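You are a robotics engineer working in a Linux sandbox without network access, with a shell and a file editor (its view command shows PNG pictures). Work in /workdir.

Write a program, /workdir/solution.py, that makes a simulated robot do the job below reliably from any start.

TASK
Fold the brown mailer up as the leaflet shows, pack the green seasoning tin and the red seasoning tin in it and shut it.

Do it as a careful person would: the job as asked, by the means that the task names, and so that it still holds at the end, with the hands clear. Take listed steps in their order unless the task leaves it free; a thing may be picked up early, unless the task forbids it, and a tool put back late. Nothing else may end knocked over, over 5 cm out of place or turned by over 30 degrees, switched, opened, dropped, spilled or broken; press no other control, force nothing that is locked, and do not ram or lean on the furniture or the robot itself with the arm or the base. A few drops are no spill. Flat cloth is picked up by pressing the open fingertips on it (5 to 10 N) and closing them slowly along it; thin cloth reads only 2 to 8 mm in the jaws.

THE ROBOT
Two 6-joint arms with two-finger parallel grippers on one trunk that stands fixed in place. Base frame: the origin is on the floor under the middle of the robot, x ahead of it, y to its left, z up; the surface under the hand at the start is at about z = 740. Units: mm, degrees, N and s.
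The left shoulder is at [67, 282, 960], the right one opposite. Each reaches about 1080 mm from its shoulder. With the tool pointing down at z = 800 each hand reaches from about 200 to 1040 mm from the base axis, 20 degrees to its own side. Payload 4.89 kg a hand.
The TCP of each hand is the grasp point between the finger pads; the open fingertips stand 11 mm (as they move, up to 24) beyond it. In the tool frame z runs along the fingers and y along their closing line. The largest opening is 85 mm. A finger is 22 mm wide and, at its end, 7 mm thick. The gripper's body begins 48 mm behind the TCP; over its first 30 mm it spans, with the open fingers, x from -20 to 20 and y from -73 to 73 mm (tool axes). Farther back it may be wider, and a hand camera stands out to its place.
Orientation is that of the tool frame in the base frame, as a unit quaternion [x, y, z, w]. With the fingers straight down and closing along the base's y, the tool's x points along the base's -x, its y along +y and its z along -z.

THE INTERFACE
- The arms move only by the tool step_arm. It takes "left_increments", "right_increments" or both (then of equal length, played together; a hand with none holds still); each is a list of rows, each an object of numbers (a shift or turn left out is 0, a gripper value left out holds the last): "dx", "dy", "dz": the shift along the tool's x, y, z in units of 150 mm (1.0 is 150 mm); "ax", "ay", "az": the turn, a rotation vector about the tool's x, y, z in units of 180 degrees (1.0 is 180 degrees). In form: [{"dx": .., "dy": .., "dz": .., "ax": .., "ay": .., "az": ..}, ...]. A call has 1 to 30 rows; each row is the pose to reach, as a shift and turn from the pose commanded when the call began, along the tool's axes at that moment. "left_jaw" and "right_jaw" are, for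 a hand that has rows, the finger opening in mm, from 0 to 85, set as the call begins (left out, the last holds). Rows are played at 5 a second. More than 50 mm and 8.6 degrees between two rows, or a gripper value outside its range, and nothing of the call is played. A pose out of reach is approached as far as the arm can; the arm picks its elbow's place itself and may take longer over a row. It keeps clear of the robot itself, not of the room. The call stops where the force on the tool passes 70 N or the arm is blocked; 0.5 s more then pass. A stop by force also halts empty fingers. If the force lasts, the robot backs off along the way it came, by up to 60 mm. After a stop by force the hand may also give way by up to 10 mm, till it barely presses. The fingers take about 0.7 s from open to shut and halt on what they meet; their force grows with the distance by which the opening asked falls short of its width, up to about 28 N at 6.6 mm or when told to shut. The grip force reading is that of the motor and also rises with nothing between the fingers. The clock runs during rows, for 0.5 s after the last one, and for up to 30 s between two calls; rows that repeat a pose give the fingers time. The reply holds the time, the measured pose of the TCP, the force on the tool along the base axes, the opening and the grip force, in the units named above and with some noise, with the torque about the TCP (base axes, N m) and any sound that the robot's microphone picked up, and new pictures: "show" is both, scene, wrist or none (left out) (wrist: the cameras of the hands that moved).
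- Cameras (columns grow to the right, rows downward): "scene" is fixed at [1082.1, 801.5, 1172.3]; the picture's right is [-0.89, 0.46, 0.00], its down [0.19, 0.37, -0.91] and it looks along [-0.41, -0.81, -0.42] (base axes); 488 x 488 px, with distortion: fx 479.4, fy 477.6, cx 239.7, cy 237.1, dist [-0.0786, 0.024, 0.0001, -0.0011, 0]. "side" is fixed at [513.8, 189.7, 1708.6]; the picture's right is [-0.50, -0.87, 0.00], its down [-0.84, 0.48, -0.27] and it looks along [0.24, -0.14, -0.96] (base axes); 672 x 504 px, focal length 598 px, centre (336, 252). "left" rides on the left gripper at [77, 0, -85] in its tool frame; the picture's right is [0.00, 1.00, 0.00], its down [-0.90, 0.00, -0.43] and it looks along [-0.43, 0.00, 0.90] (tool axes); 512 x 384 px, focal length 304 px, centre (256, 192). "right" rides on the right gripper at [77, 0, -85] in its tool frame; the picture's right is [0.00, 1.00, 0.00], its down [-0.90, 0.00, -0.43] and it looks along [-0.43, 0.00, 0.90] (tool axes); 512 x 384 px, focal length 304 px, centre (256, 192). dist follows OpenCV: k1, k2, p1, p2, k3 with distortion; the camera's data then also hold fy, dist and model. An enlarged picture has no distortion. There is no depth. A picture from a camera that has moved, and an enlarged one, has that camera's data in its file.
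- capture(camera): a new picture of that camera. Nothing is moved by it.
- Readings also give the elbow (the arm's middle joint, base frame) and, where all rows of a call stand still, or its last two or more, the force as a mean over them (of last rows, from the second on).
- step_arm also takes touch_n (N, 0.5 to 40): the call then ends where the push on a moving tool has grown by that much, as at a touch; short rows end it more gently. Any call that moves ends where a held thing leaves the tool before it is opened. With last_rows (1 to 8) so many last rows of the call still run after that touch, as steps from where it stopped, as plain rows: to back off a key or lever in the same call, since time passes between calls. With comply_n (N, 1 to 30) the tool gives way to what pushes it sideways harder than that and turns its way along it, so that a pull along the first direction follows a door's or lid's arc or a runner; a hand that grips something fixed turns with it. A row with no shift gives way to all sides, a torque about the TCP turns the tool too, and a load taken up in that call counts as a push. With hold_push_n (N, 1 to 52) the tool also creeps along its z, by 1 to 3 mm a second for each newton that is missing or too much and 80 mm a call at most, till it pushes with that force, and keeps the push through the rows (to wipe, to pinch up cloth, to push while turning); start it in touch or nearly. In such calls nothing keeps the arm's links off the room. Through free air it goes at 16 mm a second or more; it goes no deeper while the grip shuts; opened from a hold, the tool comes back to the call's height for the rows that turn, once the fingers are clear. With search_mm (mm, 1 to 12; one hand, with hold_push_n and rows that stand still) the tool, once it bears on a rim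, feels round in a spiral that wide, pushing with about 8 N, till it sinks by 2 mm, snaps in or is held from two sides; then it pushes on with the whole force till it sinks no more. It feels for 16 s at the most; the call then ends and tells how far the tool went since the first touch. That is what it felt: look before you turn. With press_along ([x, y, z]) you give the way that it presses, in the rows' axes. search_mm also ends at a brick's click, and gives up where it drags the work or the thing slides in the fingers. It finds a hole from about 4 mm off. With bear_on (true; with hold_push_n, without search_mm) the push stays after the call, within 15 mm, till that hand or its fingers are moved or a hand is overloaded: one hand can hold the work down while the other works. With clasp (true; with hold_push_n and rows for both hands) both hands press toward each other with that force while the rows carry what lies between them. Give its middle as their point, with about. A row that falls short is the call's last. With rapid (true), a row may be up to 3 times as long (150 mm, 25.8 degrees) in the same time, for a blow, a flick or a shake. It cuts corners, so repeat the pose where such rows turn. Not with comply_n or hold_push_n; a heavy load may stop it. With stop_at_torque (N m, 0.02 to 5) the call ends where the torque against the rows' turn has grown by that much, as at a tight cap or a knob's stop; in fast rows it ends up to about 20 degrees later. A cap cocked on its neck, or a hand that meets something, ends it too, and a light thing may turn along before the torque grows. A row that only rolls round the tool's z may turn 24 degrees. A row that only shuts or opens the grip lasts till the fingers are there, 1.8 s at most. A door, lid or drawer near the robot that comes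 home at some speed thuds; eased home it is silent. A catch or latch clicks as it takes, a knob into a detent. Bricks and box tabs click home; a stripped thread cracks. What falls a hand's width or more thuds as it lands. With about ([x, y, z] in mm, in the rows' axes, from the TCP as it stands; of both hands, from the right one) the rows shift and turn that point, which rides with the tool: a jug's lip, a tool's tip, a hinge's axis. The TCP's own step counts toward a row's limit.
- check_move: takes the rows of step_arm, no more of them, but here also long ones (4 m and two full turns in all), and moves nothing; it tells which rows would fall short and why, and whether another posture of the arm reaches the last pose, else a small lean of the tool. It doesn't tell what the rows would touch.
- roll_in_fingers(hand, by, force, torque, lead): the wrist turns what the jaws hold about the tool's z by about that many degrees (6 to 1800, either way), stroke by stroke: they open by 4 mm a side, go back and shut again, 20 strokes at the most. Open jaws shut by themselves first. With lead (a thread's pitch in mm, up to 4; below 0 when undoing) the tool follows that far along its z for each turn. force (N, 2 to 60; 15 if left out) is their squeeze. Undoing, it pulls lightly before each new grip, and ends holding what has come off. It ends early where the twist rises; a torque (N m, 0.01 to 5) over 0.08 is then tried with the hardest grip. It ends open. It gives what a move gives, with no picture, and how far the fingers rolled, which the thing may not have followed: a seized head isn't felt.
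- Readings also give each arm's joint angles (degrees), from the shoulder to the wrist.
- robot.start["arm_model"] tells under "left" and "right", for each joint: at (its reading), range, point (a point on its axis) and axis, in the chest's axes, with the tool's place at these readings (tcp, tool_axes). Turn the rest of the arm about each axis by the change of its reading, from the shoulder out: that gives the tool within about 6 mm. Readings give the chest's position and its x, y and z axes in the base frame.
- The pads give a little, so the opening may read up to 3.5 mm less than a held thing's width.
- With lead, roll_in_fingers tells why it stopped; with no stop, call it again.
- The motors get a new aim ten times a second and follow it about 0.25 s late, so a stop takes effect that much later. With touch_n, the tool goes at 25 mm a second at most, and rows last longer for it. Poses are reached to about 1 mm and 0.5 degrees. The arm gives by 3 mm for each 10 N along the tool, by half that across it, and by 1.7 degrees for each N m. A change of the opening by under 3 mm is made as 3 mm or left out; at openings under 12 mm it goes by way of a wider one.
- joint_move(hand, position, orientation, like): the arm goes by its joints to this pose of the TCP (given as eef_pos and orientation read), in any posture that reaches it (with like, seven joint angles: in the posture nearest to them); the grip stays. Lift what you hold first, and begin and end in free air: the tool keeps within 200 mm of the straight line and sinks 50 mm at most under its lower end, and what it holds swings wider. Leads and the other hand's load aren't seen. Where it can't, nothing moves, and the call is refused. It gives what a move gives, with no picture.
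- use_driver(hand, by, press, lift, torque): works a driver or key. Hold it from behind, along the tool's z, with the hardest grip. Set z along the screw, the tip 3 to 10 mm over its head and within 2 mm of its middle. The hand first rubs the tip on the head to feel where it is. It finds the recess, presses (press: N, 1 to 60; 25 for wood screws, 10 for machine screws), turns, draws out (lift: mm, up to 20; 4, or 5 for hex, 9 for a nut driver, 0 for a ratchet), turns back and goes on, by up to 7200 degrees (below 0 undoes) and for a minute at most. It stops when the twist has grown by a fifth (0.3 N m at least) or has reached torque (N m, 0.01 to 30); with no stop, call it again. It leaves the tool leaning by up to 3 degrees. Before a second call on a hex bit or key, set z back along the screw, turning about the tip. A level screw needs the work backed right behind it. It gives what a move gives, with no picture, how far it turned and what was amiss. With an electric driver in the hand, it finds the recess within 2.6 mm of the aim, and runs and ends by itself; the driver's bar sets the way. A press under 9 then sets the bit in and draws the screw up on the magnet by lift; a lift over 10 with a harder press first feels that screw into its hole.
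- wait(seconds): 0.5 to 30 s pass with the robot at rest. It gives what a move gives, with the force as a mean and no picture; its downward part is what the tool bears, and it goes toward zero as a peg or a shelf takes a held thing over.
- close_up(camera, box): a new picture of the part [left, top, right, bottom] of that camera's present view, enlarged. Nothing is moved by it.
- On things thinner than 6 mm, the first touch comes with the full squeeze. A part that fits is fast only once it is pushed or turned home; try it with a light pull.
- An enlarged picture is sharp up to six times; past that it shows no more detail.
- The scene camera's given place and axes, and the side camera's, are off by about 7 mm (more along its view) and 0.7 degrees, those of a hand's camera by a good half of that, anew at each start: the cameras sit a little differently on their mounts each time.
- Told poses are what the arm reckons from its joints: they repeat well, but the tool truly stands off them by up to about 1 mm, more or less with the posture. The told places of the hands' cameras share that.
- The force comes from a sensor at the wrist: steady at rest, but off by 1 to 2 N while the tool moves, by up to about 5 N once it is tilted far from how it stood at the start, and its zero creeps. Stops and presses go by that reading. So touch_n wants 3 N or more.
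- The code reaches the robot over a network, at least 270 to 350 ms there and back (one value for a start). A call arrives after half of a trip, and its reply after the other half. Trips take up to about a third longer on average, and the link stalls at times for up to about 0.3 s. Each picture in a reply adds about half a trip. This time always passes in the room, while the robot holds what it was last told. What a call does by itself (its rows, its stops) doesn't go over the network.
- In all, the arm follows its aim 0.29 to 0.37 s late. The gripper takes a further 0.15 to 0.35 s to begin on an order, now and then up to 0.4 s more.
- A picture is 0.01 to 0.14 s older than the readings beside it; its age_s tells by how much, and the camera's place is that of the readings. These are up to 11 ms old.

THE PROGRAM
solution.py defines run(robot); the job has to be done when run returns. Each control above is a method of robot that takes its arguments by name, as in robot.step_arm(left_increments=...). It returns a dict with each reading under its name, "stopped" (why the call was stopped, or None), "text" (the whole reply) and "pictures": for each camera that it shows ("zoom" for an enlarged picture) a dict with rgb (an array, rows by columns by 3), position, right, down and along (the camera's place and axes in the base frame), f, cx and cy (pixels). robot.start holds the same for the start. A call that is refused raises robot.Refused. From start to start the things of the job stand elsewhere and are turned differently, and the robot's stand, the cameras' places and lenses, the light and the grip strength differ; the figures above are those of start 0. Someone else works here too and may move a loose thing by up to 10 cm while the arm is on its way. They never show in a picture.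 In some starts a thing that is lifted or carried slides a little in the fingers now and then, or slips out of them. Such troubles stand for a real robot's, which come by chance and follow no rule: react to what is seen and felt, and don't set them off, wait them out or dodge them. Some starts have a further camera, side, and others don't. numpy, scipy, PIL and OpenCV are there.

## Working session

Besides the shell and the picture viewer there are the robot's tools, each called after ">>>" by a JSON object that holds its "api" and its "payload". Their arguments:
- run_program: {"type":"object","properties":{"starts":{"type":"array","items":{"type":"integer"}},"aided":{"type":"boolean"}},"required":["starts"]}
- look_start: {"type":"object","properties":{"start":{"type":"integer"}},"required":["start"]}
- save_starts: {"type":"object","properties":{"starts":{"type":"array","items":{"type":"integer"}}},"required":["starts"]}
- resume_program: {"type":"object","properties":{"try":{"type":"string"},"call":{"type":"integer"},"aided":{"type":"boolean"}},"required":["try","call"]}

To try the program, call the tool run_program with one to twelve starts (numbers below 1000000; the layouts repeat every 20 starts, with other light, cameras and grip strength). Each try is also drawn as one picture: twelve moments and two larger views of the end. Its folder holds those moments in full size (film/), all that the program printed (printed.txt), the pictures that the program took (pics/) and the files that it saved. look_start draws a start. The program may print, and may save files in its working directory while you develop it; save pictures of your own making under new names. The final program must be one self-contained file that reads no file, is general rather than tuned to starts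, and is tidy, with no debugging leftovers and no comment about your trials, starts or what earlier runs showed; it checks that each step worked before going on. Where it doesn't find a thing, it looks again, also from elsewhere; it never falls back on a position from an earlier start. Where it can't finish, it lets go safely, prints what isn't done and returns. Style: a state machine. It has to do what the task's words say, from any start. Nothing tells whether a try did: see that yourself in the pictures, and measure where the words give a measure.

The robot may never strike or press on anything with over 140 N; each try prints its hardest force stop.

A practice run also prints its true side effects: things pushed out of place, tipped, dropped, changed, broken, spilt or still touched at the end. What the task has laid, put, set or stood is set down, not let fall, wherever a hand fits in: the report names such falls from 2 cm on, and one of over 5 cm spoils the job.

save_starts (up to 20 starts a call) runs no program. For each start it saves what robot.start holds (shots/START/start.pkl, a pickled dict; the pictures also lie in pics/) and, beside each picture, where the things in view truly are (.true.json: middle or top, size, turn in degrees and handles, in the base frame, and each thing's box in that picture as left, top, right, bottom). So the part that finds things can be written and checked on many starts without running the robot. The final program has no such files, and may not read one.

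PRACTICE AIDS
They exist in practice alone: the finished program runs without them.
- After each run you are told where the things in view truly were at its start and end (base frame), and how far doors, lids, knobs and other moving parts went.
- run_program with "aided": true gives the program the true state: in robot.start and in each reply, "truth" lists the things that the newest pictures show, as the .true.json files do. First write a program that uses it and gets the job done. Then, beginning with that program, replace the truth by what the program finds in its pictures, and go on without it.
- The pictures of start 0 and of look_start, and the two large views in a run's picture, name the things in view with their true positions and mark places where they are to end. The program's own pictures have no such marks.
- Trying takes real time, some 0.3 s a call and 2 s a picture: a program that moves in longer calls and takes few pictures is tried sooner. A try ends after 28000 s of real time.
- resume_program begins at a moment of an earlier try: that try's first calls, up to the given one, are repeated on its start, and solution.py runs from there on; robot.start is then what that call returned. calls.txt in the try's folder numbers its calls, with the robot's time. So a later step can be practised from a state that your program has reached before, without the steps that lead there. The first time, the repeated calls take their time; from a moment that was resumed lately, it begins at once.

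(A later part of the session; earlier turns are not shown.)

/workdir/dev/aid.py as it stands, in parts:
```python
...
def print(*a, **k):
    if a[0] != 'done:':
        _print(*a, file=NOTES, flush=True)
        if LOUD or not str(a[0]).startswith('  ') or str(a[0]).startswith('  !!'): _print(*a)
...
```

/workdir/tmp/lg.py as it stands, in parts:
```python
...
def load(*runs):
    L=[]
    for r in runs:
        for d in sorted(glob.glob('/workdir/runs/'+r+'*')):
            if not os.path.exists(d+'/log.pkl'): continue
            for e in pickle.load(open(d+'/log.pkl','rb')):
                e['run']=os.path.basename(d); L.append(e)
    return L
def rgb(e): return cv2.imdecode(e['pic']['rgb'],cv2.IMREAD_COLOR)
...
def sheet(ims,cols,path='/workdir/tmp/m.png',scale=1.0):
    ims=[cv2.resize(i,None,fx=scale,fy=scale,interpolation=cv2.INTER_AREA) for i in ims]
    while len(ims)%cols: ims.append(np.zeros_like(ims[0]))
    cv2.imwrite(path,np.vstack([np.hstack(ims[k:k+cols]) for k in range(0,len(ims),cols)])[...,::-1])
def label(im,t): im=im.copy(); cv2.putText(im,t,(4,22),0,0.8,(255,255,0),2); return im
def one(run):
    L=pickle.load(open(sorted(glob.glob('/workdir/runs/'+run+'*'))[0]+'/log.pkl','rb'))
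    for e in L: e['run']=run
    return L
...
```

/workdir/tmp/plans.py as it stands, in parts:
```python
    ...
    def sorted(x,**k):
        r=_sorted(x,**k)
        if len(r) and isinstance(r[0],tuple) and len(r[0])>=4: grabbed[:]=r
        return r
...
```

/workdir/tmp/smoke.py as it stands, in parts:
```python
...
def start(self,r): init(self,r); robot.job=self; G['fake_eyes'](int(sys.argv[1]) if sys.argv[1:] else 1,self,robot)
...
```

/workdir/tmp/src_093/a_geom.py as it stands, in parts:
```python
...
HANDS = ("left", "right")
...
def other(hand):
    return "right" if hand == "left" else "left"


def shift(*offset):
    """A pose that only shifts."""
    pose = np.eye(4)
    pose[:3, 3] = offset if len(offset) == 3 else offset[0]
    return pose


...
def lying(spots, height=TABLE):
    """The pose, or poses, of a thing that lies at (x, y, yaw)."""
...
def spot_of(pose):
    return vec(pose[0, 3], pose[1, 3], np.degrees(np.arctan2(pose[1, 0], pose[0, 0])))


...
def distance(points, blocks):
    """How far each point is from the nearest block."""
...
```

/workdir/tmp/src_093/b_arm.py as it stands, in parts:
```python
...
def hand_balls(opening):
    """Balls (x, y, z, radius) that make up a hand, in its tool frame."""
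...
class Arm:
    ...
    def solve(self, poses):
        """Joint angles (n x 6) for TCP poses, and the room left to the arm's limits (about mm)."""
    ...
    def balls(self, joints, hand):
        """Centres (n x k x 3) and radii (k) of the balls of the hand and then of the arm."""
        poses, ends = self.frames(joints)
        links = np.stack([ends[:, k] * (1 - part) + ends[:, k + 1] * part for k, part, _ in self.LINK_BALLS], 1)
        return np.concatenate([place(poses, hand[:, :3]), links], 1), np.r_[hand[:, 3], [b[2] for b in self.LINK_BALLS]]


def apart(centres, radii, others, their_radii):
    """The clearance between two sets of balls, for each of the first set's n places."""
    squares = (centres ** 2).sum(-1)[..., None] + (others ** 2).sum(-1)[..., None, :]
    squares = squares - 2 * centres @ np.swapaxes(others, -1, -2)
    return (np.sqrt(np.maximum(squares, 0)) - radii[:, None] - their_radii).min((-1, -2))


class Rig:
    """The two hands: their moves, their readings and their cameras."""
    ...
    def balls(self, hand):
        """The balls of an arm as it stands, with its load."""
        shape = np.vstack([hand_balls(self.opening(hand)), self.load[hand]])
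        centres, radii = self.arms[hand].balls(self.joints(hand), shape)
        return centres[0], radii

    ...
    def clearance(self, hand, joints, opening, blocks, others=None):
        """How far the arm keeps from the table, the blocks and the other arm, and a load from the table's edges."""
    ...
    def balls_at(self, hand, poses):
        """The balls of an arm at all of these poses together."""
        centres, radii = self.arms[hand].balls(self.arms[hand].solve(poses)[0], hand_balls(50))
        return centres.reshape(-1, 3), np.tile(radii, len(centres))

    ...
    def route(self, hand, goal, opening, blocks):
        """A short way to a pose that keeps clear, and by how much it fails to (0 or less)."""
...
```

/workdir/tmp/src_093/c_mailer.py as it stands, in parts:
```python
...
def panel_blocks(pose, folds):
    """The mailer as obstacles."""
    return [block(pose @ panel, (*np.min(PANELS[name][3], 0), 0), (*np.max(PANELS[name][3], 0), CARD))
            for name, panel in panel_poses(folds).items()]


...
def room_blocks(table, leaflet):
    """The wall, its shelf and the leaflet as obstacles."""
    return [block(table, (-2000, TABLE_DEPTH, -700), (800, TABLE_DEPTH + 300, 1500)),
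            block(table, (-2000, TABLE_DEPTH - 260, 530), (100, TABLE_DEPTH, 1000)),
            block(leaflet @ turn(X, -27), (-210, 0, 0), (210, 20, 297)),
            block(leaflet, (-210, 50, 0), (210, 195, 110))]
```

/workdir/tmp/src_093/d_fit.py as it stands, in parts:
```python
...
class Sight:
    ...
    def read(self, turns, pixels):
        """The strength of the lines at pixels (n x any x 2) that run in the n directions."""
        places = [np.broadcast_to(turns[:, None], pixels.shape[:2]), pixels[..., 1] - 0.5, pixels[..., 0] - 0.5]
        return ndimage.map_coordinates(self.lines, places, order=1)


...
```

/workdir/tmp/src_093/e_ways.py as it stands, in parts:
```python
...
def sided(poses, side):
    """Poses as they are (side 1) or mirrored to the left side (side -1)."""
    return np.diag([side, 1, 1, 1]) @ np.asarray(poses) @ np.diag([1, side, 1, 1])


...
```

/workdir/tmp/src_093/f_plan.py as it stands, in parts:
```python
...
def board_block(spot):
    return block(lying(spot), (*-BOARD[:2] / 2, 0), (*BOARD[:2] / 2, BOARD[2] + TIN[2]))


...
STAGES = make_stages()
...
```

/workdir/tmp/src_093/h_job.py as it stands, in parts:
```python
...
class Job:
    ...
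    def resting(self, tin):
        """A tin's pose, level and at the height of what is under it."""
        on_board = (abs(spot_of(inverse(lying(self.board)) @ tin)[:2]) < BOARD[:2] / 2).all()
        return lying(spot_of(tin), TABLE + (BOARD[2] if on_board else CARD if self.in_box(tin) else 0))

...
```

View /workdir/tmp/m.png

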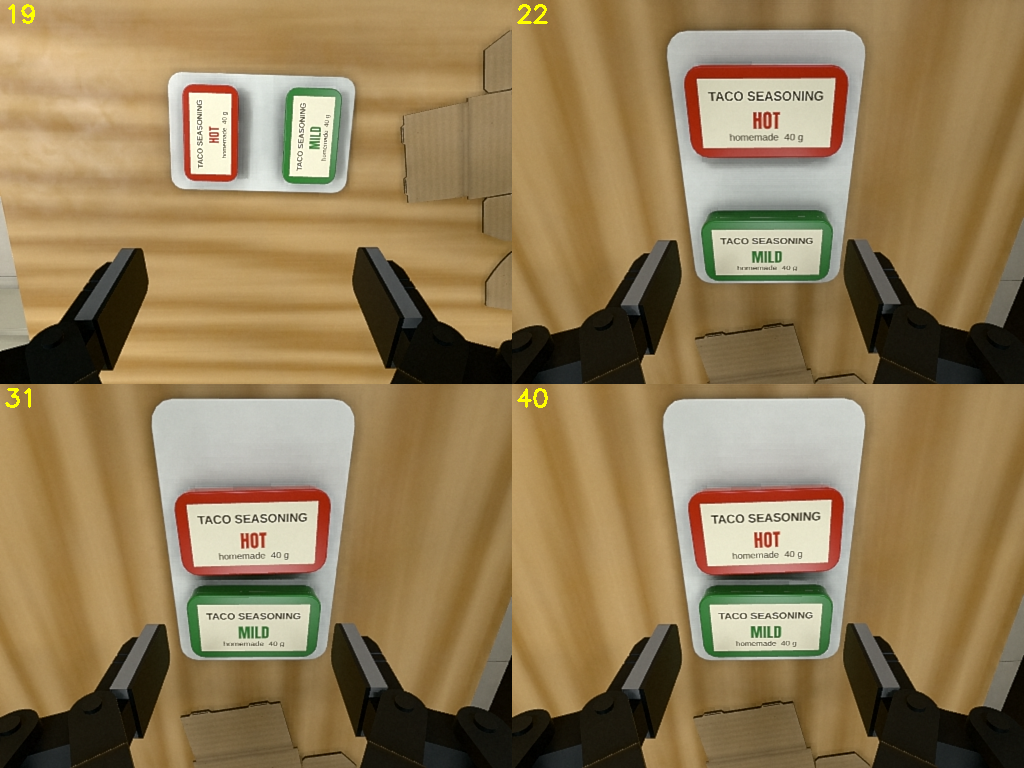

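```bash
cd /workdir; cat tmp/dry.py; cat tmp/dryall.sh
```

```text
exec(open('/workdir/tmp/lg.py').read())
import time,traceback,inspect
LAY=pickle.load(open('/workdir/tmp/layouts.pkl','rb'))
class Fake:
    class Refused(Exception): pass
    def __init__(s,n):
        s.start=pickle.load(open('/workdir/shots/%d/start.pkl'%n,'rb')); s.arms={h:Arm(s.start,h) for h in HANDS}; s.r=dict(s.start); s.calls=0; s.rows=0; s.cmd={}; s.notes=[]; s.caps=0
        for h in HANDS:
            s.cmd[h]=shift(s.r[h+'_eef_pos']); s.cmd[h][:3,:3]=Rotation.from_quat(s.r[h+'_orientation']).as_matrix()
    def reply(s,**k): s.calls+=1; return dict(s.r,**{'stopped':None,'text':'',**k})
    def wait(s,seconds): return s.reply()
    def capture(s,camera): s.caps+=1; return s.reply()
    def step_arm(s,**a):
        h='left' if 'left_increments' in a else 'right'; P=[]; who=[f.name for f in traceback.extract_stack()]
        for r in a[h+'_increments']:
            T=shift(r['dx']*150,r['dy']*150,r['dz']*150); T[:3,:3]=Rotation.from_rotvec(vec(r['ax'],r['ay'],r['az'])*np.pi).as_matrix(); P.append(s.cmd[h]@T)
        s.rows+=len(P); stop=None; text=''
        if 'touch_n' in a and 'touch' in who: P=[shift(0,0,8)@P[-1]]; stop='touch'
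        j,room=s.arms[h].solve(np.array([s.cmd[h]]+P)); where=[w for w in who if hasattr(Job,w) or hasattr(Eyes,w)][-2:]
        if room[1:].min()<0: s.notes.append('%s reach %.0f %s'%(h,room[1:].min(),where))
        if abs(np.diff(j,axis=0)).max()>60: s.notes.append('%s jump %s'%(h,where))
        if s.job.planner:
            shape=hand_balls(30); c,rad=s.arms[h].balls(j[1:],shape); o=s.job.rig.balls(other(h)); k=len(shape)-3
            m={'room':(distance(c,s.job.planner.blocks)-rad).min(),'arms':min(apart(c[:,k:],rad[k:],*o).min(),apart(c,rad,o[0][k:],o[1][k:]).min()),'table':(c[:,k:,2]-rad[k:]).min()-TABLE,'hands':apart(c,rad,*o).min()+12}
            for key,v in m.items():
                if v<0: s.notes.append('%s %s %.0f %s'%(h,key,v,where))
        s.cmd[h]=P[-1]; s.r[h+'_eef_pos']=P[-1][:3,3].tolist(); s.r[h+'_orientation']=Rotation.from_matrix(P[-1][:3,:3]).as_quat().tolist(); s.r[h+'_joint angles']=np.insert(j[-1],2,0).tolist()
        s.r[h+'_contact_force']=[0,0,a['hold_push_n'] if a.get('bear_on') else 0]
        if h+'_jaw' in a:
            w=a[h+'_jaw']; s.r[h+'_grip_width']=9.1 if w<9 and ('hold' in who or 'roll_side' in who) and 'transfer' not in who else 3.1 if w==0 and 'fold_tuck' in who and 'hold' not in who else 54 if w==40 and 'pick' in who else w
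        if 'roll_side' in who and a.get('hold_push_n',0)>40: text='heard: click, click'
        return s.reply(stopped=stop,text=text)
def fake_eyes(n,job,robot):
    l=LAY[n]; rng=np.random.default_rng(n+SEED)
    def layout(self):
        for h in HANDS: self.rig.fly(h,tool((440,310*self.rig.arms[h].side,1250),-Z,-X,85),[],jaw=85)
        return lying(l['table']+rng.normal(0,1,3)*(5,5,.5)),lying(l['leaflet']+rng.normal(0,1,3)*(4,4,1)),l['blank'].copy(),l['board'].copy()
    Eyes.layout=layout; Eyes.capture=lambda self,hand:self.rig.call('capture',camera=hand)
    Eyes.mailer=lambda self,p,box,folds,*a,**k:(box@lying(rng.normal(0,1,3)*(1,1,.3),0),1.5,{})
    Eyes.board=lambda self,p,pose,d:(pose,1.5); Eyes.calibrate=lambda self,p,box:box; Eyes.held_tin=lambda self,p,c:(TIN_GRIP,2)
    Eyes.tin=lambda self,p,c,pose,d:(lying(job.board,TABLE+7)@shift(0,50 if c=='red' else -50,0)@turn(Z,90) if gap(pose,lying(job.board,TABLE+7))[0]<20 else pose,2)
    class P:
        def __init__(s,h): s.hand=h; s.camera=job.rig.pose(h)@job.eyes.mounts[h]; s.opening=job.rig.opening(h); s.others=job.rig.balls(other(h))
    Eyes.capture=lambda self,hand:self.rig.call('capture',camera=hand) and P(hand)
    if os.path.exists('/workdir/tmp/dry_more.py'): exec(open('/workdir/tmp/dry_more.py').read(),{**globals(),**locals()})
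SEED=int(os.environ.get('SEED',0))
_p=print
def print(*a,**k):
    if a[0]!='done:': _p('  ',*(a[:1] if a[0]=='NOT DONE:' else a),**k)
for n in map(int,sys.argv[1:]):
    t=time.time(); robot=Fake(n); job=robot.job=Job(robot); fake_eyes(n,job,robot); job.TRIES=int(os.environ.get('TRIES',1))
    job.give_up=lambda s:None
    try: job.run()
    except Exception: traceback.print_exc()
    _p(n,'%.0fs calls %d m%d spots %d'%(time.time()-t,robot.calls,min(v[3] for v in job.stations.values()) if job.stations else 0,len({tuple(v[0]) for v in (job.stations or {}).values()})),robot.notes[:9],flush=True)
cd /workdir; (python3 tmp/dry.py 0 1 2 3 4 5 6 7 8 9 > tmp/o1.txt 2>&1 & python3 tmp/dry.py 10 11 12 13 14 15 16 17 18 19 > tmp/o2.txt 2>&1; wait); cat tmp/o1.txt tmp/o2.txt | cut -c1-330
```

```bash
cd /workdir; cat > tmp/a3.py <<'E'
exec(open('/workdir/tmp/lg.py').read())
S=pickle.load(open('/workdir/runs/093_start103/saved.pkl','rb'))
print(sorted(S))
st=pickle.load(open('/workdir/shots/3/start.pkl','rb'))
class R: pass
r=R(); r.start=st
rig=Rig(r)
for c in sorted(S):
    k,d=pickle.loads(S[c])
    if c<369: continue
    print(c,k,d['holding'],spot_of(d['box']),d['stage'])
    for h in HANDS:
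        j,room=rig.arms[h].solve(d['aim'][h]); print('   ',h,d['aim'][h][:3,3],d['aim'][h][:3,2].round(2),j[0],room)
    if c in (369,465):
        for n,v in list(d['stations'].items())[::-1]: print('       ',n,v)
print(rig.arms['right'].limits)
E
python3 tmp/a3.py; sed -n 366,392p runs/093_start103/calls.txt;  sed -n 463,490p runs/093_start103/calls.txt
```

```text
[20, 30, 87, 115, 145, 175, 192, 233, 244, 258, 267, 284, 310, 355, 369, 391, 413, 428, 453, 465, 485, 486, 487, 488, 489]
369 15 ('low wall', 'right', -1) [604.6 199.5 -44.8] second ears
    left [ 518.1  322.4 1028.1] [ 0.2 -0.3 -0.9] [-16.3 -10.4 120.5 115.6  68.7 -75.3] [108.7]
    right [661.8 131.  775.4] [ 0.3  0.3 -0.9] [ 31.3  50.9  84.1 160.4  84.3 -12.4] [152.6]
        crease front (array([425., 225., -60.]), 'right', -1, np.float64(36.3125))
        crease tuck (array([425., 225., -60.]), 'left', -1, np.float64(43.03125))
        back (array([425., 225., -60.]), 'left', -1, np.float64(25.59375))
        front (array([425., 225., -60.]), 'left', -1, np.float64(47.75))
        first ears (array([450., 300., -75.]), 'right', 1, np.float64(34.03125))
        first side (array([450., 300., -75.]), 'right', 1, np.float64(24.90625))
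        second ears (array([600., 200., -45.]), 'left', -1, np.float64(37.03125))
        second side (array([575., 200., -75.]), 'left', -1, np.float64(41.96875))
        second wing (array([575., 200., -75.]), 'left', -1, np.float64(45.1875))
        first wing (array([575., 200., -75.]), 'right', 1, np.float64(45.1875))
        tuck (array([575., 200., -75.]), 'left', -1, np.float64(45.1875))
        pack (array([500., 400., -60.]), 'left', 1, np.float64(32.15625))
        shut (array([500., 400., -60.]), 'left', -1, np.float64(27.75))
391 15 ('low wall', 'left', -1) [597.8 203.1 -44.7] second side
    left [658.7 133.7 776.1] [ 0.3  0.3 -0.9] [ 22.1  40.7 100.2 151.3 112.9  64.8] [130.3]
    right [ 444.3  123.1 1148.9] [ 0.3  0.2 -0.9] [ 43.6  10.8  85.2 118.   91.3   3.3] [165.]
413 16 ('low wall', 'right', -1) [600.8 201.3 -45.1] second side
    left [498.8 405.9 967.2] [ 0.4 -0.8 -0.5] [-47.6  -5.8 135.1 101.5  34.4  57.5] [48.5]
    right [658.5 133.3 774.8] [ 0.3  0.3 -0.9] [ 31.5  50.9  84.2 160.4  84.2 -12. ] [152.7]
428 17 ('low wall', 'right', -1) [601.5 201.7 -44.8] second side
    left [ 572.3  356.5 1024.1] [-0.1 -0.5 -0.9] [-19.7   6.4 101.3  92.9  65.9  57.1] [127.4]
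    right [658.5 133.3 774.8] [ 0.3  0.3 -0.9] [ 31.5  50.9  84.2 160.4  84.2 -12. ] [152.7]
453 18 ('low wall', 'right', -1) [599.5 201.  -44.5] second side
    left [474.6 410.5 951.8] [ 0.4 -0.8 -0.5] [-51.3  -7.3 138.   98.5  36.2  52.1] [53.]
    right [658.5 133.3 774.8] [ 0.3  0.3 -0.9] [ 31.5  50.9  84.2 160.4  84.2 -12. ] [152.7]
465 19 ('low wall', 'right', -1) [601.3 200.6 -44.9] second wing
    left [637.  342.7 951.5] [-0.1 -0.7 -0.7] [-21.2  22.7  95.3  90.5  52.8  49.4] [94.4]
    right [658.5 133.3 774.8] [ 0.3  0.3 -0.9] [ 31.5  50.9  84.2 160.4  84.2 -12. ] [152.7]
        crease front (array([425., 225., -60.]), 'right', -1, np.float64(36.3125))
        crease tuck (array([425., 225., -60.]), 'left', -1, np.float64(43.03125))
        back (array([425., 225., -60.]), 'left', -1, np.float64(25.59375))
        front (array([425., 225., -60.]), 'left', -1, np.float64(47.75))
        first ears (array([450., 300., -75.]), 'right', 1, np.float64(34.03125))
        first side (array([450., 300., -75.]), 'right', 1, np.float64(24.90625))
        second ears (array([600., 200., -45.]), 'left', -1, np.float64(37.03125))
        second side (array([600., 200., -45.]), 'left', -1, np.float64(28.125))
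        second wing (array([600., 200., -45.]), 'left', -1, np.float64(35.5625))
        first wing (array([ 550.,  200., -120.]), 'right', 1, np.float64(41.46875))
        tuck (array([ 550.,  200., -120.]), 'right', 1, np.float64(41.46875))
        pack (array([ 500.,  150., -180.]), 'left', 1, np.float64(45.0))
        shut (array([ 500.,  150., -180.]), 'right', -1, np.float64(38.5625))
485 19 ('low wall', 'left', -1) [598.1 202.3 -45.2] first wing
    left [656.5 134.6 776.1] [ 0.3  0.3 -0.9] [ 22.1  40.5 100.9 151.9 112.8  64.2] [130.6]
    right [458.7 206.7 869.5] [ 1.  -0.  -0.3] [  63.3   59.8   86.8  205.8  149.7 -152.7] [14.9]
486 19 ('low wall', 'left', -1) [598.1 202.2 -45.1] first wing
    left [656.5 134.6 776.1] [ 0.3  0.3 -0.9] [ 22.1  40.5 100.9 151.9 112.8  64.2] [130.6]
    right [458.7 206.7 869.5] [ 1.  -0.  -0.3] [  63.3   59.8   86.8  205.8  149.7 -152.7] [14.9]
487 19 ('low wall', 'left', -1) [598.2 202.1 -45.1] first wing
    left [656.5 134.6 776.1] [ 0.3  0.3 -0.9] [ 22.1  40.5 100.9 151.9 112.8  64.2] [130.6]
    right [458.7 206.7 869.5] [ 1.  -0.  -0.3] [  63.3   59.8   86.8  205.8  149.7 -152.7] [14.9]
488 19 ('low wall', 'left', -1) [598.1 202.1 -45.1] first wing
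    left [656.5 134.6 776.1] [ 0.3  0.3 -0.9] [ 22.1  40.5 100.9 151.9 112.8  64.2] [130.6]
    right [458.7 206.7 869.5] [ 1.  -0.  -0.3] [  63.3   59.8   86.8  205.8  149.7 -152.7] [14.9]
489 19 ('low wall', 'left', -1) [598.1 202.1 -45.1] first wing
    left [656.5 134.6 776.1] [ 0.3  0.3 -0.9] [ 22.1  40.5 100.9 151.9 112.8  64.2] [130.6]
    right [458.7 206.7 869.5] [ 1.  -0.  -0.3] [  63.3   59.8   86.8  205.8  149.7 -152.7] [14.9]
[[-170.  170.]
 [ -95.  112.]
 [   2.  164.]
 [ -66.  273.]
 [-170.  170.]
 [-175.  175.]]
366 1273.9 s capture
367 1282.3 s step_arm
368 1283.7 s step_arm
369 1284.0 s capture
370 1291.1 s step_arm
371 1292.5 s step_arm
372 1293.9 s step_arm
373 1295.2 s step_arm
374 1297.6 s step_arm
375 1299.6 s step_arm
376 1306.6 s step_arm
377 1307.8 s step_arm
378 1309.2 s step_arm
379 1316.9 s step_arm
380 1318.2 s step_arm
381 1326.0 s step_arm
382 1331.2 s step_arm
383 1332.5 s step_arm
384 1332.9 s capture
385 1339.0 s step_arm
386 1342.2 s step_arm
387 1342.5 s capture
388 1347.5 s step_arm
389 1365.7 s step_arm
390 1372.1 s step_arm
391 1372.5 s capture
392 1379.9 s step_arm
463 1617.7 s capture
464 1625.8 s step_arm
465 1626.1 s capture
466 1633.8 s step_arm
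467 1635.1 s step_arm
468 1636.5 s step_arm
469 1637.9 s step_arm
470 1639.2 s step_arm
471 1641.6 s step_arm
472 1643.6 s step_arm
473 1650.6 s step_arm
474 1652.0 s step_arm
475 1653.3 s step_arm
476 1661.0 s step_arm
477 1668.7 s step_arm
478 1674.5 s step_arm
479 1675.9 s step_arm
480 1676.2 s capture
481 1682.4 s step_arm
482 1685.0 s step_arm
483 1685.3 s capture
484 1690.8 s step_arm
485 1691.2 s capture
486 1695.1 s capture
487 1699.5 s capture
488 1703.5 s capture
489 1707.5 s capture
490 1710.6 s capture
```

```bash
cd /workdir
cat > tmp/a4.py <<'E'
exec(open('/workdir/tmp/lg.py').read())
import time
S=pickle.load(open('/workdir/runs/093_start103/saved.pkl','rb'))
L={e['call']:e for e in one('093_start103')}
st=pickle.load(open('/workdir/shots/3/start.pkl','rb'))
class R: pass
r=R(); r.start=st
rig=Rig(r)
def put(h,P,w):
    rig.aim[h]=P; j=rig.arms[h].solve(P)[0][0]; rig.readings[h+'_joint angles']=np.insert(j,2,0); rig.readings[h+'_grip_width']=w; return j
for c,cap in ((391,387),(485,483)):
    k,d=pickle.loads(S[c])
    blocks=room_blocks(d['table'],d['leaflet'])+panel_blocks(d['box'],d['folds'])+[board_block(d['board'])]
    print(put('right',L[cap]['pose'],20),L[cap]['pose'][:3,3])
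    for name,P in (('held',d['aim']['left']),('entry',d['aim']['left']@shift(0,0,-85))):
        put('left',P,20)
        t=time.time(); way,spare=rig.route('right',rig.resting['right'],20,blocks)
        j=rig.arms['right'].solve(np.array([rig.aim['right'],rig.resting['right']]))[0]
        line=np.linspace(j[0],j[1],10)
        c_,r_=rig.arms['right'].balls(line,hand_balls(20))
        print(name,'spare',spare,'%.1fs'%(time.time()-t),'line',rig.clearance('right',line,20,blocks),apart(c_,r_,*rig.balls('left')))
sheet([label(rgb(L[c]),str(c)) for c in (384,387,480,483)],2)
E
OMP_NUM_THREADS=1 python3 tmp/a4.py
```

```text
[  58.5   56.   102.   229.   126.9 -168.4] [443.1 183.6 866.3]
held spare -16.93746588976302 0.5s line [ 27.1 -72.9 -70.2  42.9 149.9 149.9 149.9 149.9 149.9 149.9] [ 42.1 -57.9 -55.2  57.9 186.6 262.4 271.1 261.1 233.4 191.5]
entry spare 0.0 0.6s line [ 34.5 -48.6 -54.9  13.9 128.7 149.9 149.9 149.9 149.9 149.9] [ 61.3 -33.6 -39.9  28.9 143.7 248.8 262.5 249.7 220.6 180.2]
[  62.9   59.6   87.1  206.   149.3 -152.8] [462.3 203.9 869.7]
held spare -23.63054447831756 1.0s line [ 38.4 -75.6 -94.9  49.9 114.1 149.9 149.9 149.9 149.9 149.9] [ 53.4 -60.6 -79.9  64.9 191.2 259.3 271.1 262.6 234.8 191.5]
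entry spare -2.5556885730626533 1.2s line [ 46.9 -45.  -96.4 -14.8 110.8 149.9 149.9 149.9 149.9 149.9] [ 74.2 -30.  -81.4   0.2 125.8 244.6 263.3 251.8 222.4 180.6]
```

View /workdir/runs/093_start103/film.png

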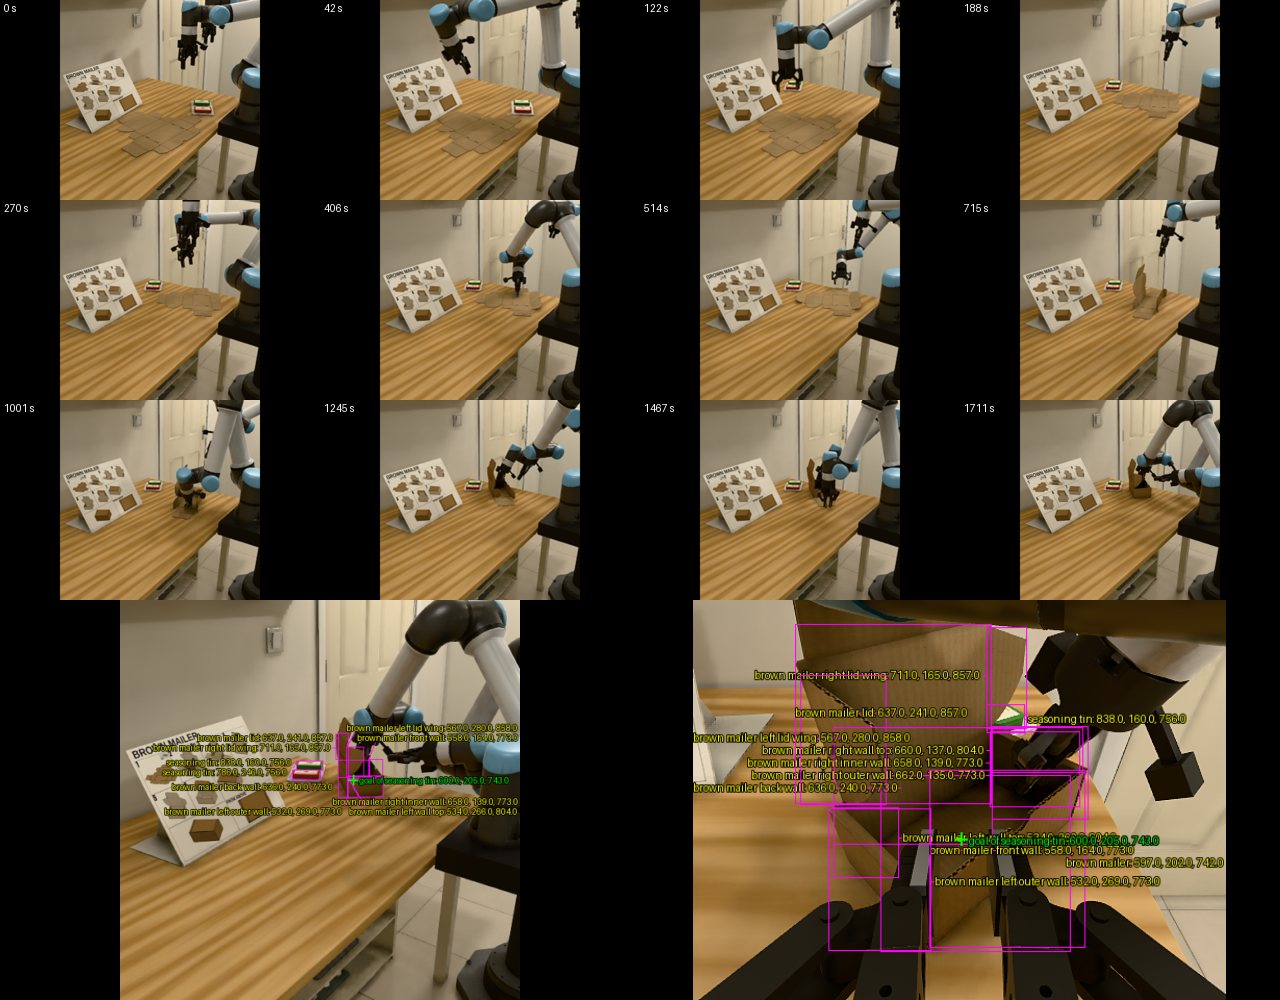

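```bash
cd /workdir; cat > tmp/a5.py <<'E'
exec(open('/workdir/tmp/lg.py').read())
st=pickle.load(open('/workdir/shots/3/start.pkl','rb'))
class R: pass
r=R(); r.start=st
rig=Rig(r)
for d in sorted(glob.glob('/workdir/runs/093*')):
    L=one(os.path.basename(d)); out=[]
    for e in L:
        if e['what']=='survey': continue
        h=e['hand']; j=rig.arms[h].solve(np.array([e['pose'],rig.resting[h]]))[0]
        line=j[0]+(j[1]-j[0])*np.linspace(0.08,0.6,7)[:,None]
        f=apart(*rig.arms[h].balls(line,hand_balls(30)),*e['balls'][1-HANDS.index(h)]).min()
        if f<15: out.append('%d:%.0f'%(e['call'],f))
    print(d[-3:],len(L),out)
E
OMP_NUM_THREADS=1 python3 tmp/a5.py; for n in 130 135; do grep -B6 -A8 "trouble (fold the tuck" runs/093_start$n/notes.txt; echo; done; grep -h "tu=[5-9]" runs/093_start*/notes.txt | grep mailer2 | grep -v "li=[89]"
```

```text
100 135 []
103 93 ['95:-41', '99:-46', '115:2', '384:-56', '387:-57', '480:-92', '483:-64', '485:-61', '486:-61', '487:-61', '488:-61', '489:-61', '490:-61']
121 131 []
122 128 []
129 20 []
130 131 []
132 120 []
133 118 []
135 135 []
136 115 []
138 133 []
140 145 []
    482 mailer q1.22 li=-3(-1) w+=104(103)
    484 mailer2 q1.19 li=-3(-1) w+=103()
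  #484 4171s 397,-53,61 w+=103
    493 mailer q1.29 li=0(1) tu=52(44)
    495 mailer2 q1.36 li=3(1) tu=41(44)
  #495 4282s 396,-53,60 tu=41 li=3
trouble (fold the tuck flap): the tuck flap does not stay folded, with the lid leaning back
    497 mailer q1.18  ERR [-2.3  4.2 -0.7]
    522 mailer q1.30 li=-13(-20) tu=55(68)
    524 mailer2 q1.36 li=-20(-20) tu=65(68)
  #524 4561s 394,-54,61 tu=65 li=-20
    549 mailer q0.75 
    552 held_tin q2.31 [ 0.4  0.8 -1.6  0.2 -0.3  0.2]
  #562 4736s 395,-53,61 
    578 mailer q0.77 

    479 mailer q1.17 li=-3(-2) w-=99(99)
    481 mailer2 q1.16 li=-3(-2) w-=99(99)
  #481 4078s 576,102,-119 w-=99
    490 mailer q1.34 li=2(2) tu=63(66)
    492 mailer2 q1.43 li=2(2) tu=64(66)
  #492 4213s 576,103,-119 tu=64 li=2
trouble (fold the tuck flap): the tuck flap does not stay folded, with the lid leaning back
    505 mailer q1.28 li=-12(-19) tu=54(66)
    507 mailer2 q1.35 li=-19(-19) tu=65(66)
  #507 4396s 575,104,-119 li=-19
  !! 531 stopped in row 8 (left hand): the held thing left the tool; the comman
  #531 4505s 576,103,-118 
trouble (pack the green tin): the left hand was stopped: stopped in row 8 (left hand): the held thing left the tool; the commanded pose is now the measured one
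    552 mailer q0.83 
    553 held_tin q2.20 [-1.6  0.1 -1.6  0.2 -0.3 -0.1]

    502 mailer2 q1.31 li=-18(-18) tu=67(68)
    493 mailer2 q1.27 li=-20(-19) tu=69(68)
    503 mailer2 q1.28 li=-18(-18) tu=67(68)
    524 mailer2 q1.36 li=-20(-20) tu=65(68)
    467 mailer2 q1.23 li=-20(-20) tu=67(68)
    488 mailer2 q1.34 li=-19(-20) tu=67(68)
    492 mailer2 q1.43 li=2(2) tu=64(66)
    507 mailer2 q1.35 li=-19(-19) tu=65(66)
    459 mailer2 q1.40 li=-19(-19) tu=68(68)
    520 mailer2 q1.42 li=-19(-18) tu=67(68)
    519 mailer2 q1.28 li=-18(-19) tu=69(68)
```

```bash
cd /workdir; sed -n 484,524p runs/093_start130/calls.txt | awk '{printf "%s:%s:%s  ",$1,$2,$4}'; echo; echo; sed -n 481,507p runs/093_start135/calls.txt | awk '{printf "%s:%s:%s  ",$1,$2,$4}'; echo
cat > tmp/a6.py <<'E'
exec(open('/workdir/tmp/lg.py').read())
for d in sorted(glob.glob('/workdir/runs/093*')):
    S=pickle.load(open(d+'/saved.pkl','rb')); L=one(os.path.basename(d))
    for c in sorted(S):
        k,s=pickle.loads(S[c])
        if k==20:
            T=s['truth']; f=s['folds']
            print(d[-3:],c,'belief lid %.0f tuck %.0f'%(f['lid'],f['tuck']),'true lid %.0f tuck %.0f back %.0f'%tuple(T['brown mailer '+n]['now'] for n in ('lid','tuck flap','back wall')),s['stations']['tuck'][1:3],s['holding'])
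E
OMP_NUM_THREADS=1 python3 tmp/a6.py
```

```text
484:1696.9:capture  485:1703.9:step_arm  486:1704.2:capture  487:1708.4:step_arm  488:1710.2:step_arm  489:1713.0:step_arm  490:1715.2:step_arm  491:1716.6:step_arm  492:1720.3:step_arm  493:1720.8:capture  494:1728.6:step_arm  495:1729.0:capture  496:1737.6:step_arm  497:1738.0:capture  498:1741.7:step_arm  499:1742.0:capture  500:1750.7:step_arm  501:1754.6:step_arm  502:1756.1:step_arm  503:1758.5:step_arm  504:1760.2:step_arm  505:1761.6:step_arm  506:1767.3:step_arm  507:1767.7:capture  508:1773.4:step_arm  509:1776.2:step_arm  510:1778.8:step_arm  511:1779.2:capture  512:1786.3:step_arm  513:1788.0:step_arm  514:1791.1:step_arm  515:1794.1:step_arm  516:1807.0:wait  517:1809.0:step_arm  518:1811.2:step_arm  519:1812.6:step_arm  520:1818.8:step_arm  521:1820.1:step_arm  522:1820.5:capture  523:1828.1:step_arm  524:1828.5:capture  

481:1659.0:capture  482:1669.3:step_arm  483:1669.7:capture  484:1676.2:step_arm  485:1678.0:step_arm  486:1680.8:step_arm  487:1683.0:step_arm  488:1684.4:step_arm  489:1689.1:step_arm  490:1689.4:capture  491:1696.8:step_arm  492:1697.2:capture  493:1704.8:step_arm  494:1705.1:capture  495:1707.3:capture  496:1714.5:step_arm  497:1716.3:step_arm  498:1719.2:step_arm  499:1722.4:step_arm  500:1735.2:wait  501:1737.0:step_arm  502:1739.0:step_arm  503:1740.4:step_arm  504:1745.9:step_arm  505:1746.2:capture  506:1753.2:step_arm  507:1753.5:capture  
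100 454 belief lid -3 tuck 22 true lid -1 tuck 20 back 89 ('right', 1) ('high wall', 'left', 1)
121 478 belief lid -3 tuck 27 true lid -1 tuck 20 back 89 ('left', -1) ('high wall', 'right', -1)
122 472 belief lid -3 tuck 21 true lid -1 tuck 20 back 89 ('right', 1) ('high wall', 'right', -1)
130 484 belief lid -3 tuck 23 true lid -1 tuck 44 back 89 ('left', 1) ('high wall', 'right', 1)
130 497 belief lid 3 tuck 41 true lid 1 tuck 44 back 90 ('left', 1) ('high wall', 'right', 1)
132 453 belief lid -3 tuck 21 true lid -1 tuck 19 back 89 ('right', 1) ('high wall', 'left', 1)
133 443 belief lid -2 tuck 22 true lid -1 tuck 19 back 89 ('right', 1) ('high wall', 'left', 1)
135 481 belief lid -3 tuck 20 true lid -2 tuck 51 back 89 ('left', -1) ('high wall', 'right', -1)
135 494 belief lid 2 tuck 64 true lid 2 tuck 66 back 89 ('left', -1) ('high wall', 'right', -1)
136 428 belief lid -2 tuck 22 true lid -1 tuck 19 back 89 ('left', -1) ('high wall', 'left', 1)
138 492 belief lid -2 tuck 22 true lid -1 tuck 19 back 89 ('right', 1) ('high wall', 'right', -1)
140 471 belief lid -3 tuck 21 true lid -1 tuck 19 back 89 ('right', 1) ('high wall', 'left', 1)
```

```bash
cd /workdir; cat > tmp/a7.py <<'E'
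exec(open('/workdir/tmp/lg.py').read())
for d in sorted(glob.glob('/workdir/runs/%s*'%sys.argv[1])):
    S=pickle.load(open(d+'/saved.pkl','rb')); L=one(os.path.basename(d)); last=0; out=[]; lc=0
    st={c:pickle.loads(S[c]) for c in S}
    for e in L:
        t=[t for t in e['truth'] if t['name']=='brown mailer tuck flap']
        if t:
            if abs(t[0]['now']-last)>3:
                k=st[max([c for c in st if c<e['call']])][0]
                out.append('%d-%d(s%d):%.0f'%(lc,e['call'],k,t[0]['now'])); last=t[0]['now']
            lc=e['call']
    s=st[max(st)][1]['stations']
    print(d[-3:],out,[(n[:8],tuple(s[n][0].astype(int).tolist()),s[n][1][0],s[n][2]) for n in ('second wing','first wing')])
E
OMP_NUM_THREADS=1 python3 tmp/a7.py 093
```

```text
100 ['144-156(s4):19', '489-500(s20):68', '625-655(s23):90'] [('second w', (600, -25, -90), 'l', -1), ('first wi', (600, -25, -90), 'r', 1)]
103 ['131-143(s4):18'] [('second w', (600, 200, -45), 'l', -1), ('first wi', (575, 275, -90), 'r', 1)]
121 ['129-141(s4):18', '225-228(s7):31', '228-231(s7):20', '480-490(s20):68', '614-644(s23):89'] [('second w', (550, 275, -90), 'r', 1), ('first wi', (550, 275, -90), 'l', -1)]
122 ['126-139(s4):18', '491-501(s20):68', '585-618(s23):90'] [('second w', (575, -75, -105), 'r', 1), ('first wi', (750, 100, -60), 'l', -1)]
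129 [] [('second w', (550, 200, -105), 'r', 1), ('first wi', (550, 200, -105), 'l', -1)]
130 ['125-138(s4):18', '187-197(s6):44', '511-522(s20):68', '604-634(s23):88'] [('second w', (525, -50, -90), 'l', -1), ('first wi', (400, -50, 60), 'l', 1)]
132 ['136-147(s4):18', '455-465(s20):68', '554-584(s23):89'] [('second w', (600, 125, -75), 'l', -1), ('first wi', (650, 100, -135), 'r', 1)]
133 ['110-123(s4):18', '476-486(s20):68', '558-590(s23):90'] [('second w', (675, -25, -90), 'l', -1), ('first wi', (675, -25, -90), 'r', 1)]
135 ['143-155(s4):19', '217-229(s7):24', '229-232(s7):20', '232-235(s7):43', '235-243(s7):62', '320-339(s12):51', '483-490(s20):66', '595-623(s23):89'] [('second w', (575, 100, -120), 'r', 1), ('first wi', (575, 100, -120), 'l', -1)]
136 ['119-131(s4):18', '446-457(s20):68', '553-584(s23):90'] [('second w', (550, 100, -75), 'l', -1), ('first wi', (550, 100, -75), 'r', 1)]
138 ['125-138(s4):18', '508-518(s20):68', '600-631(s23):89'] [('second w', (600, -25, -105), 'r', 1), ('first wi', (700, 50, -60), 'l', -1)]
140 ['168-180(s4):18', '505-516(s20):68', '649-679(s23):90'] [('second w', (625, 0, -90), 'l', -1), ('first wi', (625, 0, -90), 'r', 1)]
```

```bash
cd /workdir; cat > tmp/a8.py <<'E'
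exec(open('/workdir/tmp/lg.py').read())
st=pickle.load(open('/workdir/shots/3/start.pkl','rb'))
class R: pass
r=R(); r.start=st
rig=Rig(r)
for d in sorted(glob.glob('/workdir/runs/093*')):
    S=pickle.load(open(d+'/saved.pkl','rb')); s=pickle.loads(S[min(S)])[1]['stations']; out=[]
    for n in list(STAGES)[3:10]:
        spot,h,side,m=s[n]; box=lying(spot); stg=STAGES[n]
        blocks=panel_blocks(box,{'back':90,'tuck':20})[3:5]
        res=[]
        for hand,poses in ((h,stg.work),(other(h),stg.held)):
            c,rad=rig.balls_at(hand,box@sided(poses,side)); dd=(distance(c,blocks)-rad).reshape(len(poses),-1)
            k=len(hand_balls(50)); res.append('%3.0f/%3.0f'%(dd[:,k:].min(),dd[:,k-8:k].min()))
        out.append(n[:9]+' '+' '.join(res))
    print(d[-3:],' | '.join(out))
E
OMP_NUM_THREADS=1 python3 tmp/a8.py; sed -n 215,245p runs/093_start135/calls.txt | awk '{printf "%s:%s:%s  ",$1,$2,$4}'; grep -A12 "#19[0-9]\|#20[0-9]" runs/093_start135/notes.txt | head -30
```

```text
100 front   7/ 30 196/ 93 | first ear  41/  6  75/ 11 | first sid 106/ 11  75/ 11 | second ea  41/  6  87/ 40 | second si 106/ 11  87/ 40 | second wi 123/ 12  87/ 40 | first win 123/ 12 120/ 55
103 front  38/ 30 220/ 93 | first ear  41/  6  75/ 11 | first sid 106/ 11  75/ 11 | second ea  41/  6  87/ 40 | second si 106/ 11  87/ 40 | second wi 123/ 12  87/ 40 | first win 123/ 12 120/ 55
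121 front  15/ 30 216/ 93 | first ear  41/  6  75/ 11 | first sid 106/ 11  75/ 11 | second ea  41/  6  87/ 40 | second si 106/ 11  87/ 40 | second wi 123/ 12  87/ 40 | first win 123/ 12 120/ 55
122 front  52/ 30 220/ 93 | first ear  41/  6  75/ 11 | first sid 106/ 11  75/ 11 | second ea  41/  6  87/ 40 | second si 106/ 11  87/ 40 | second wi 123/ 12  87/ 40 | first win 123/ 12 120/ 55
129 front  52/ 30 220/ 93 | first ear  41/  6  75/ 11 | first sid 106/ 11  75/ 11 | second ea  41/  6  87/ 40 | second si 106/ 11  87/ 40 | second wi 123/ 12  87/ 40 | first win 123/ 12 120/ 55
130 front  57/ 30 220/ 93 | first ear  41/  6  75/ 11 | first sid 106/ 11  75/ 11 | second ea  41/  6  87/ 40 | second si 106/ 11  87/ 40 | second wi 123/ 12  87/ 40 | first win 118/ 12  92/ 55
132 front  57/ 30 220/ 93 | first ear  41/  6  75/ 11 | first sid 106/ 11  75/ 11 | second ea  41/  6  87/ 40 | second si 106/ 11  87/ 40 | second wi 123/ 12  87/ 40 | first win  98/ 12 120/ 55
133 front  57/ 30 220/ 93 | first ear  41/  6  75/ 11 | first sid  84/ 11  75/ 11 | second ea  41/  6  87/ 40 | second si 106/ 11  87/ 40 | second wi 123/ 12  87/ 40 | first win 123/ 12 120/ 55
135 front  57/ 30 220/ 93 | first ear  41/  6  75/ 11 | first sid 106/ 11  75/ 11 | second ea  41/  6  87/ 40 | second si 106/ 11  87/ 40 | second wi 119/ 12  87/ 40 | first win 123/ 12 104/ 55
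136 front  57/ 30 220/ 93 | first ear  41/  6  75/ 11 | first sid 106/ 11  75/ 11 | second ea  41/  6  87/ 40 | second si 106/ 11  87/ 40 | second wi 123/ 12  87/ 40 | first win 123/ 12 120/ 55
138 front  46/ 30 220/ 93 | first ear  41/  6  75/ 11 | first sid 106/ 11  75/ 11 | second ea  41/  6  87/ 40 | second si 106/ 11  87/ 40 | second wi 123/ 12  87/ 40 | first win 123/ 12 120/ 55
140 front   7/ 30 196/ 93 | first ear  41/  6  75/ 11 | first sid 106/ 11  75/ 11 | second ea  41/  6  87/ 40 | second si 106/ 11  87/ 40 | second wi 123/ 12  87/ 40 | first win 123/ 12 120/ 55
215:705.6:capture  216:715.0:step_arm  217:715.4:capture  218:724.5:step_arm  219:726.0:step_arm  220:727.4:step_arm  221:728.6:step_arm  222:730.1:step_arm  223:731.7:step_arm  224:738.8:step_arm  225:740.6:step_arm  226:742.0:step_arm  227:747.3:step_arm  228:748.7:step_arm  229:749.0:capture  230:755.7:step_arm  231:757.1:step_arm  232:757.4:capture  233:763.0:step_arm  234:764.4:step_arm  235:764.8:capture  236:772.2:step_arm  237:774.8:step_arm  238:781.8:step_arm  239:784.6:step_arm  240:786.9:step_arm  241:790.6:step_arm  242:792.0:step_arm  243:792.3:capture  244:796.8:step_arm  245:797.1:capture  
```

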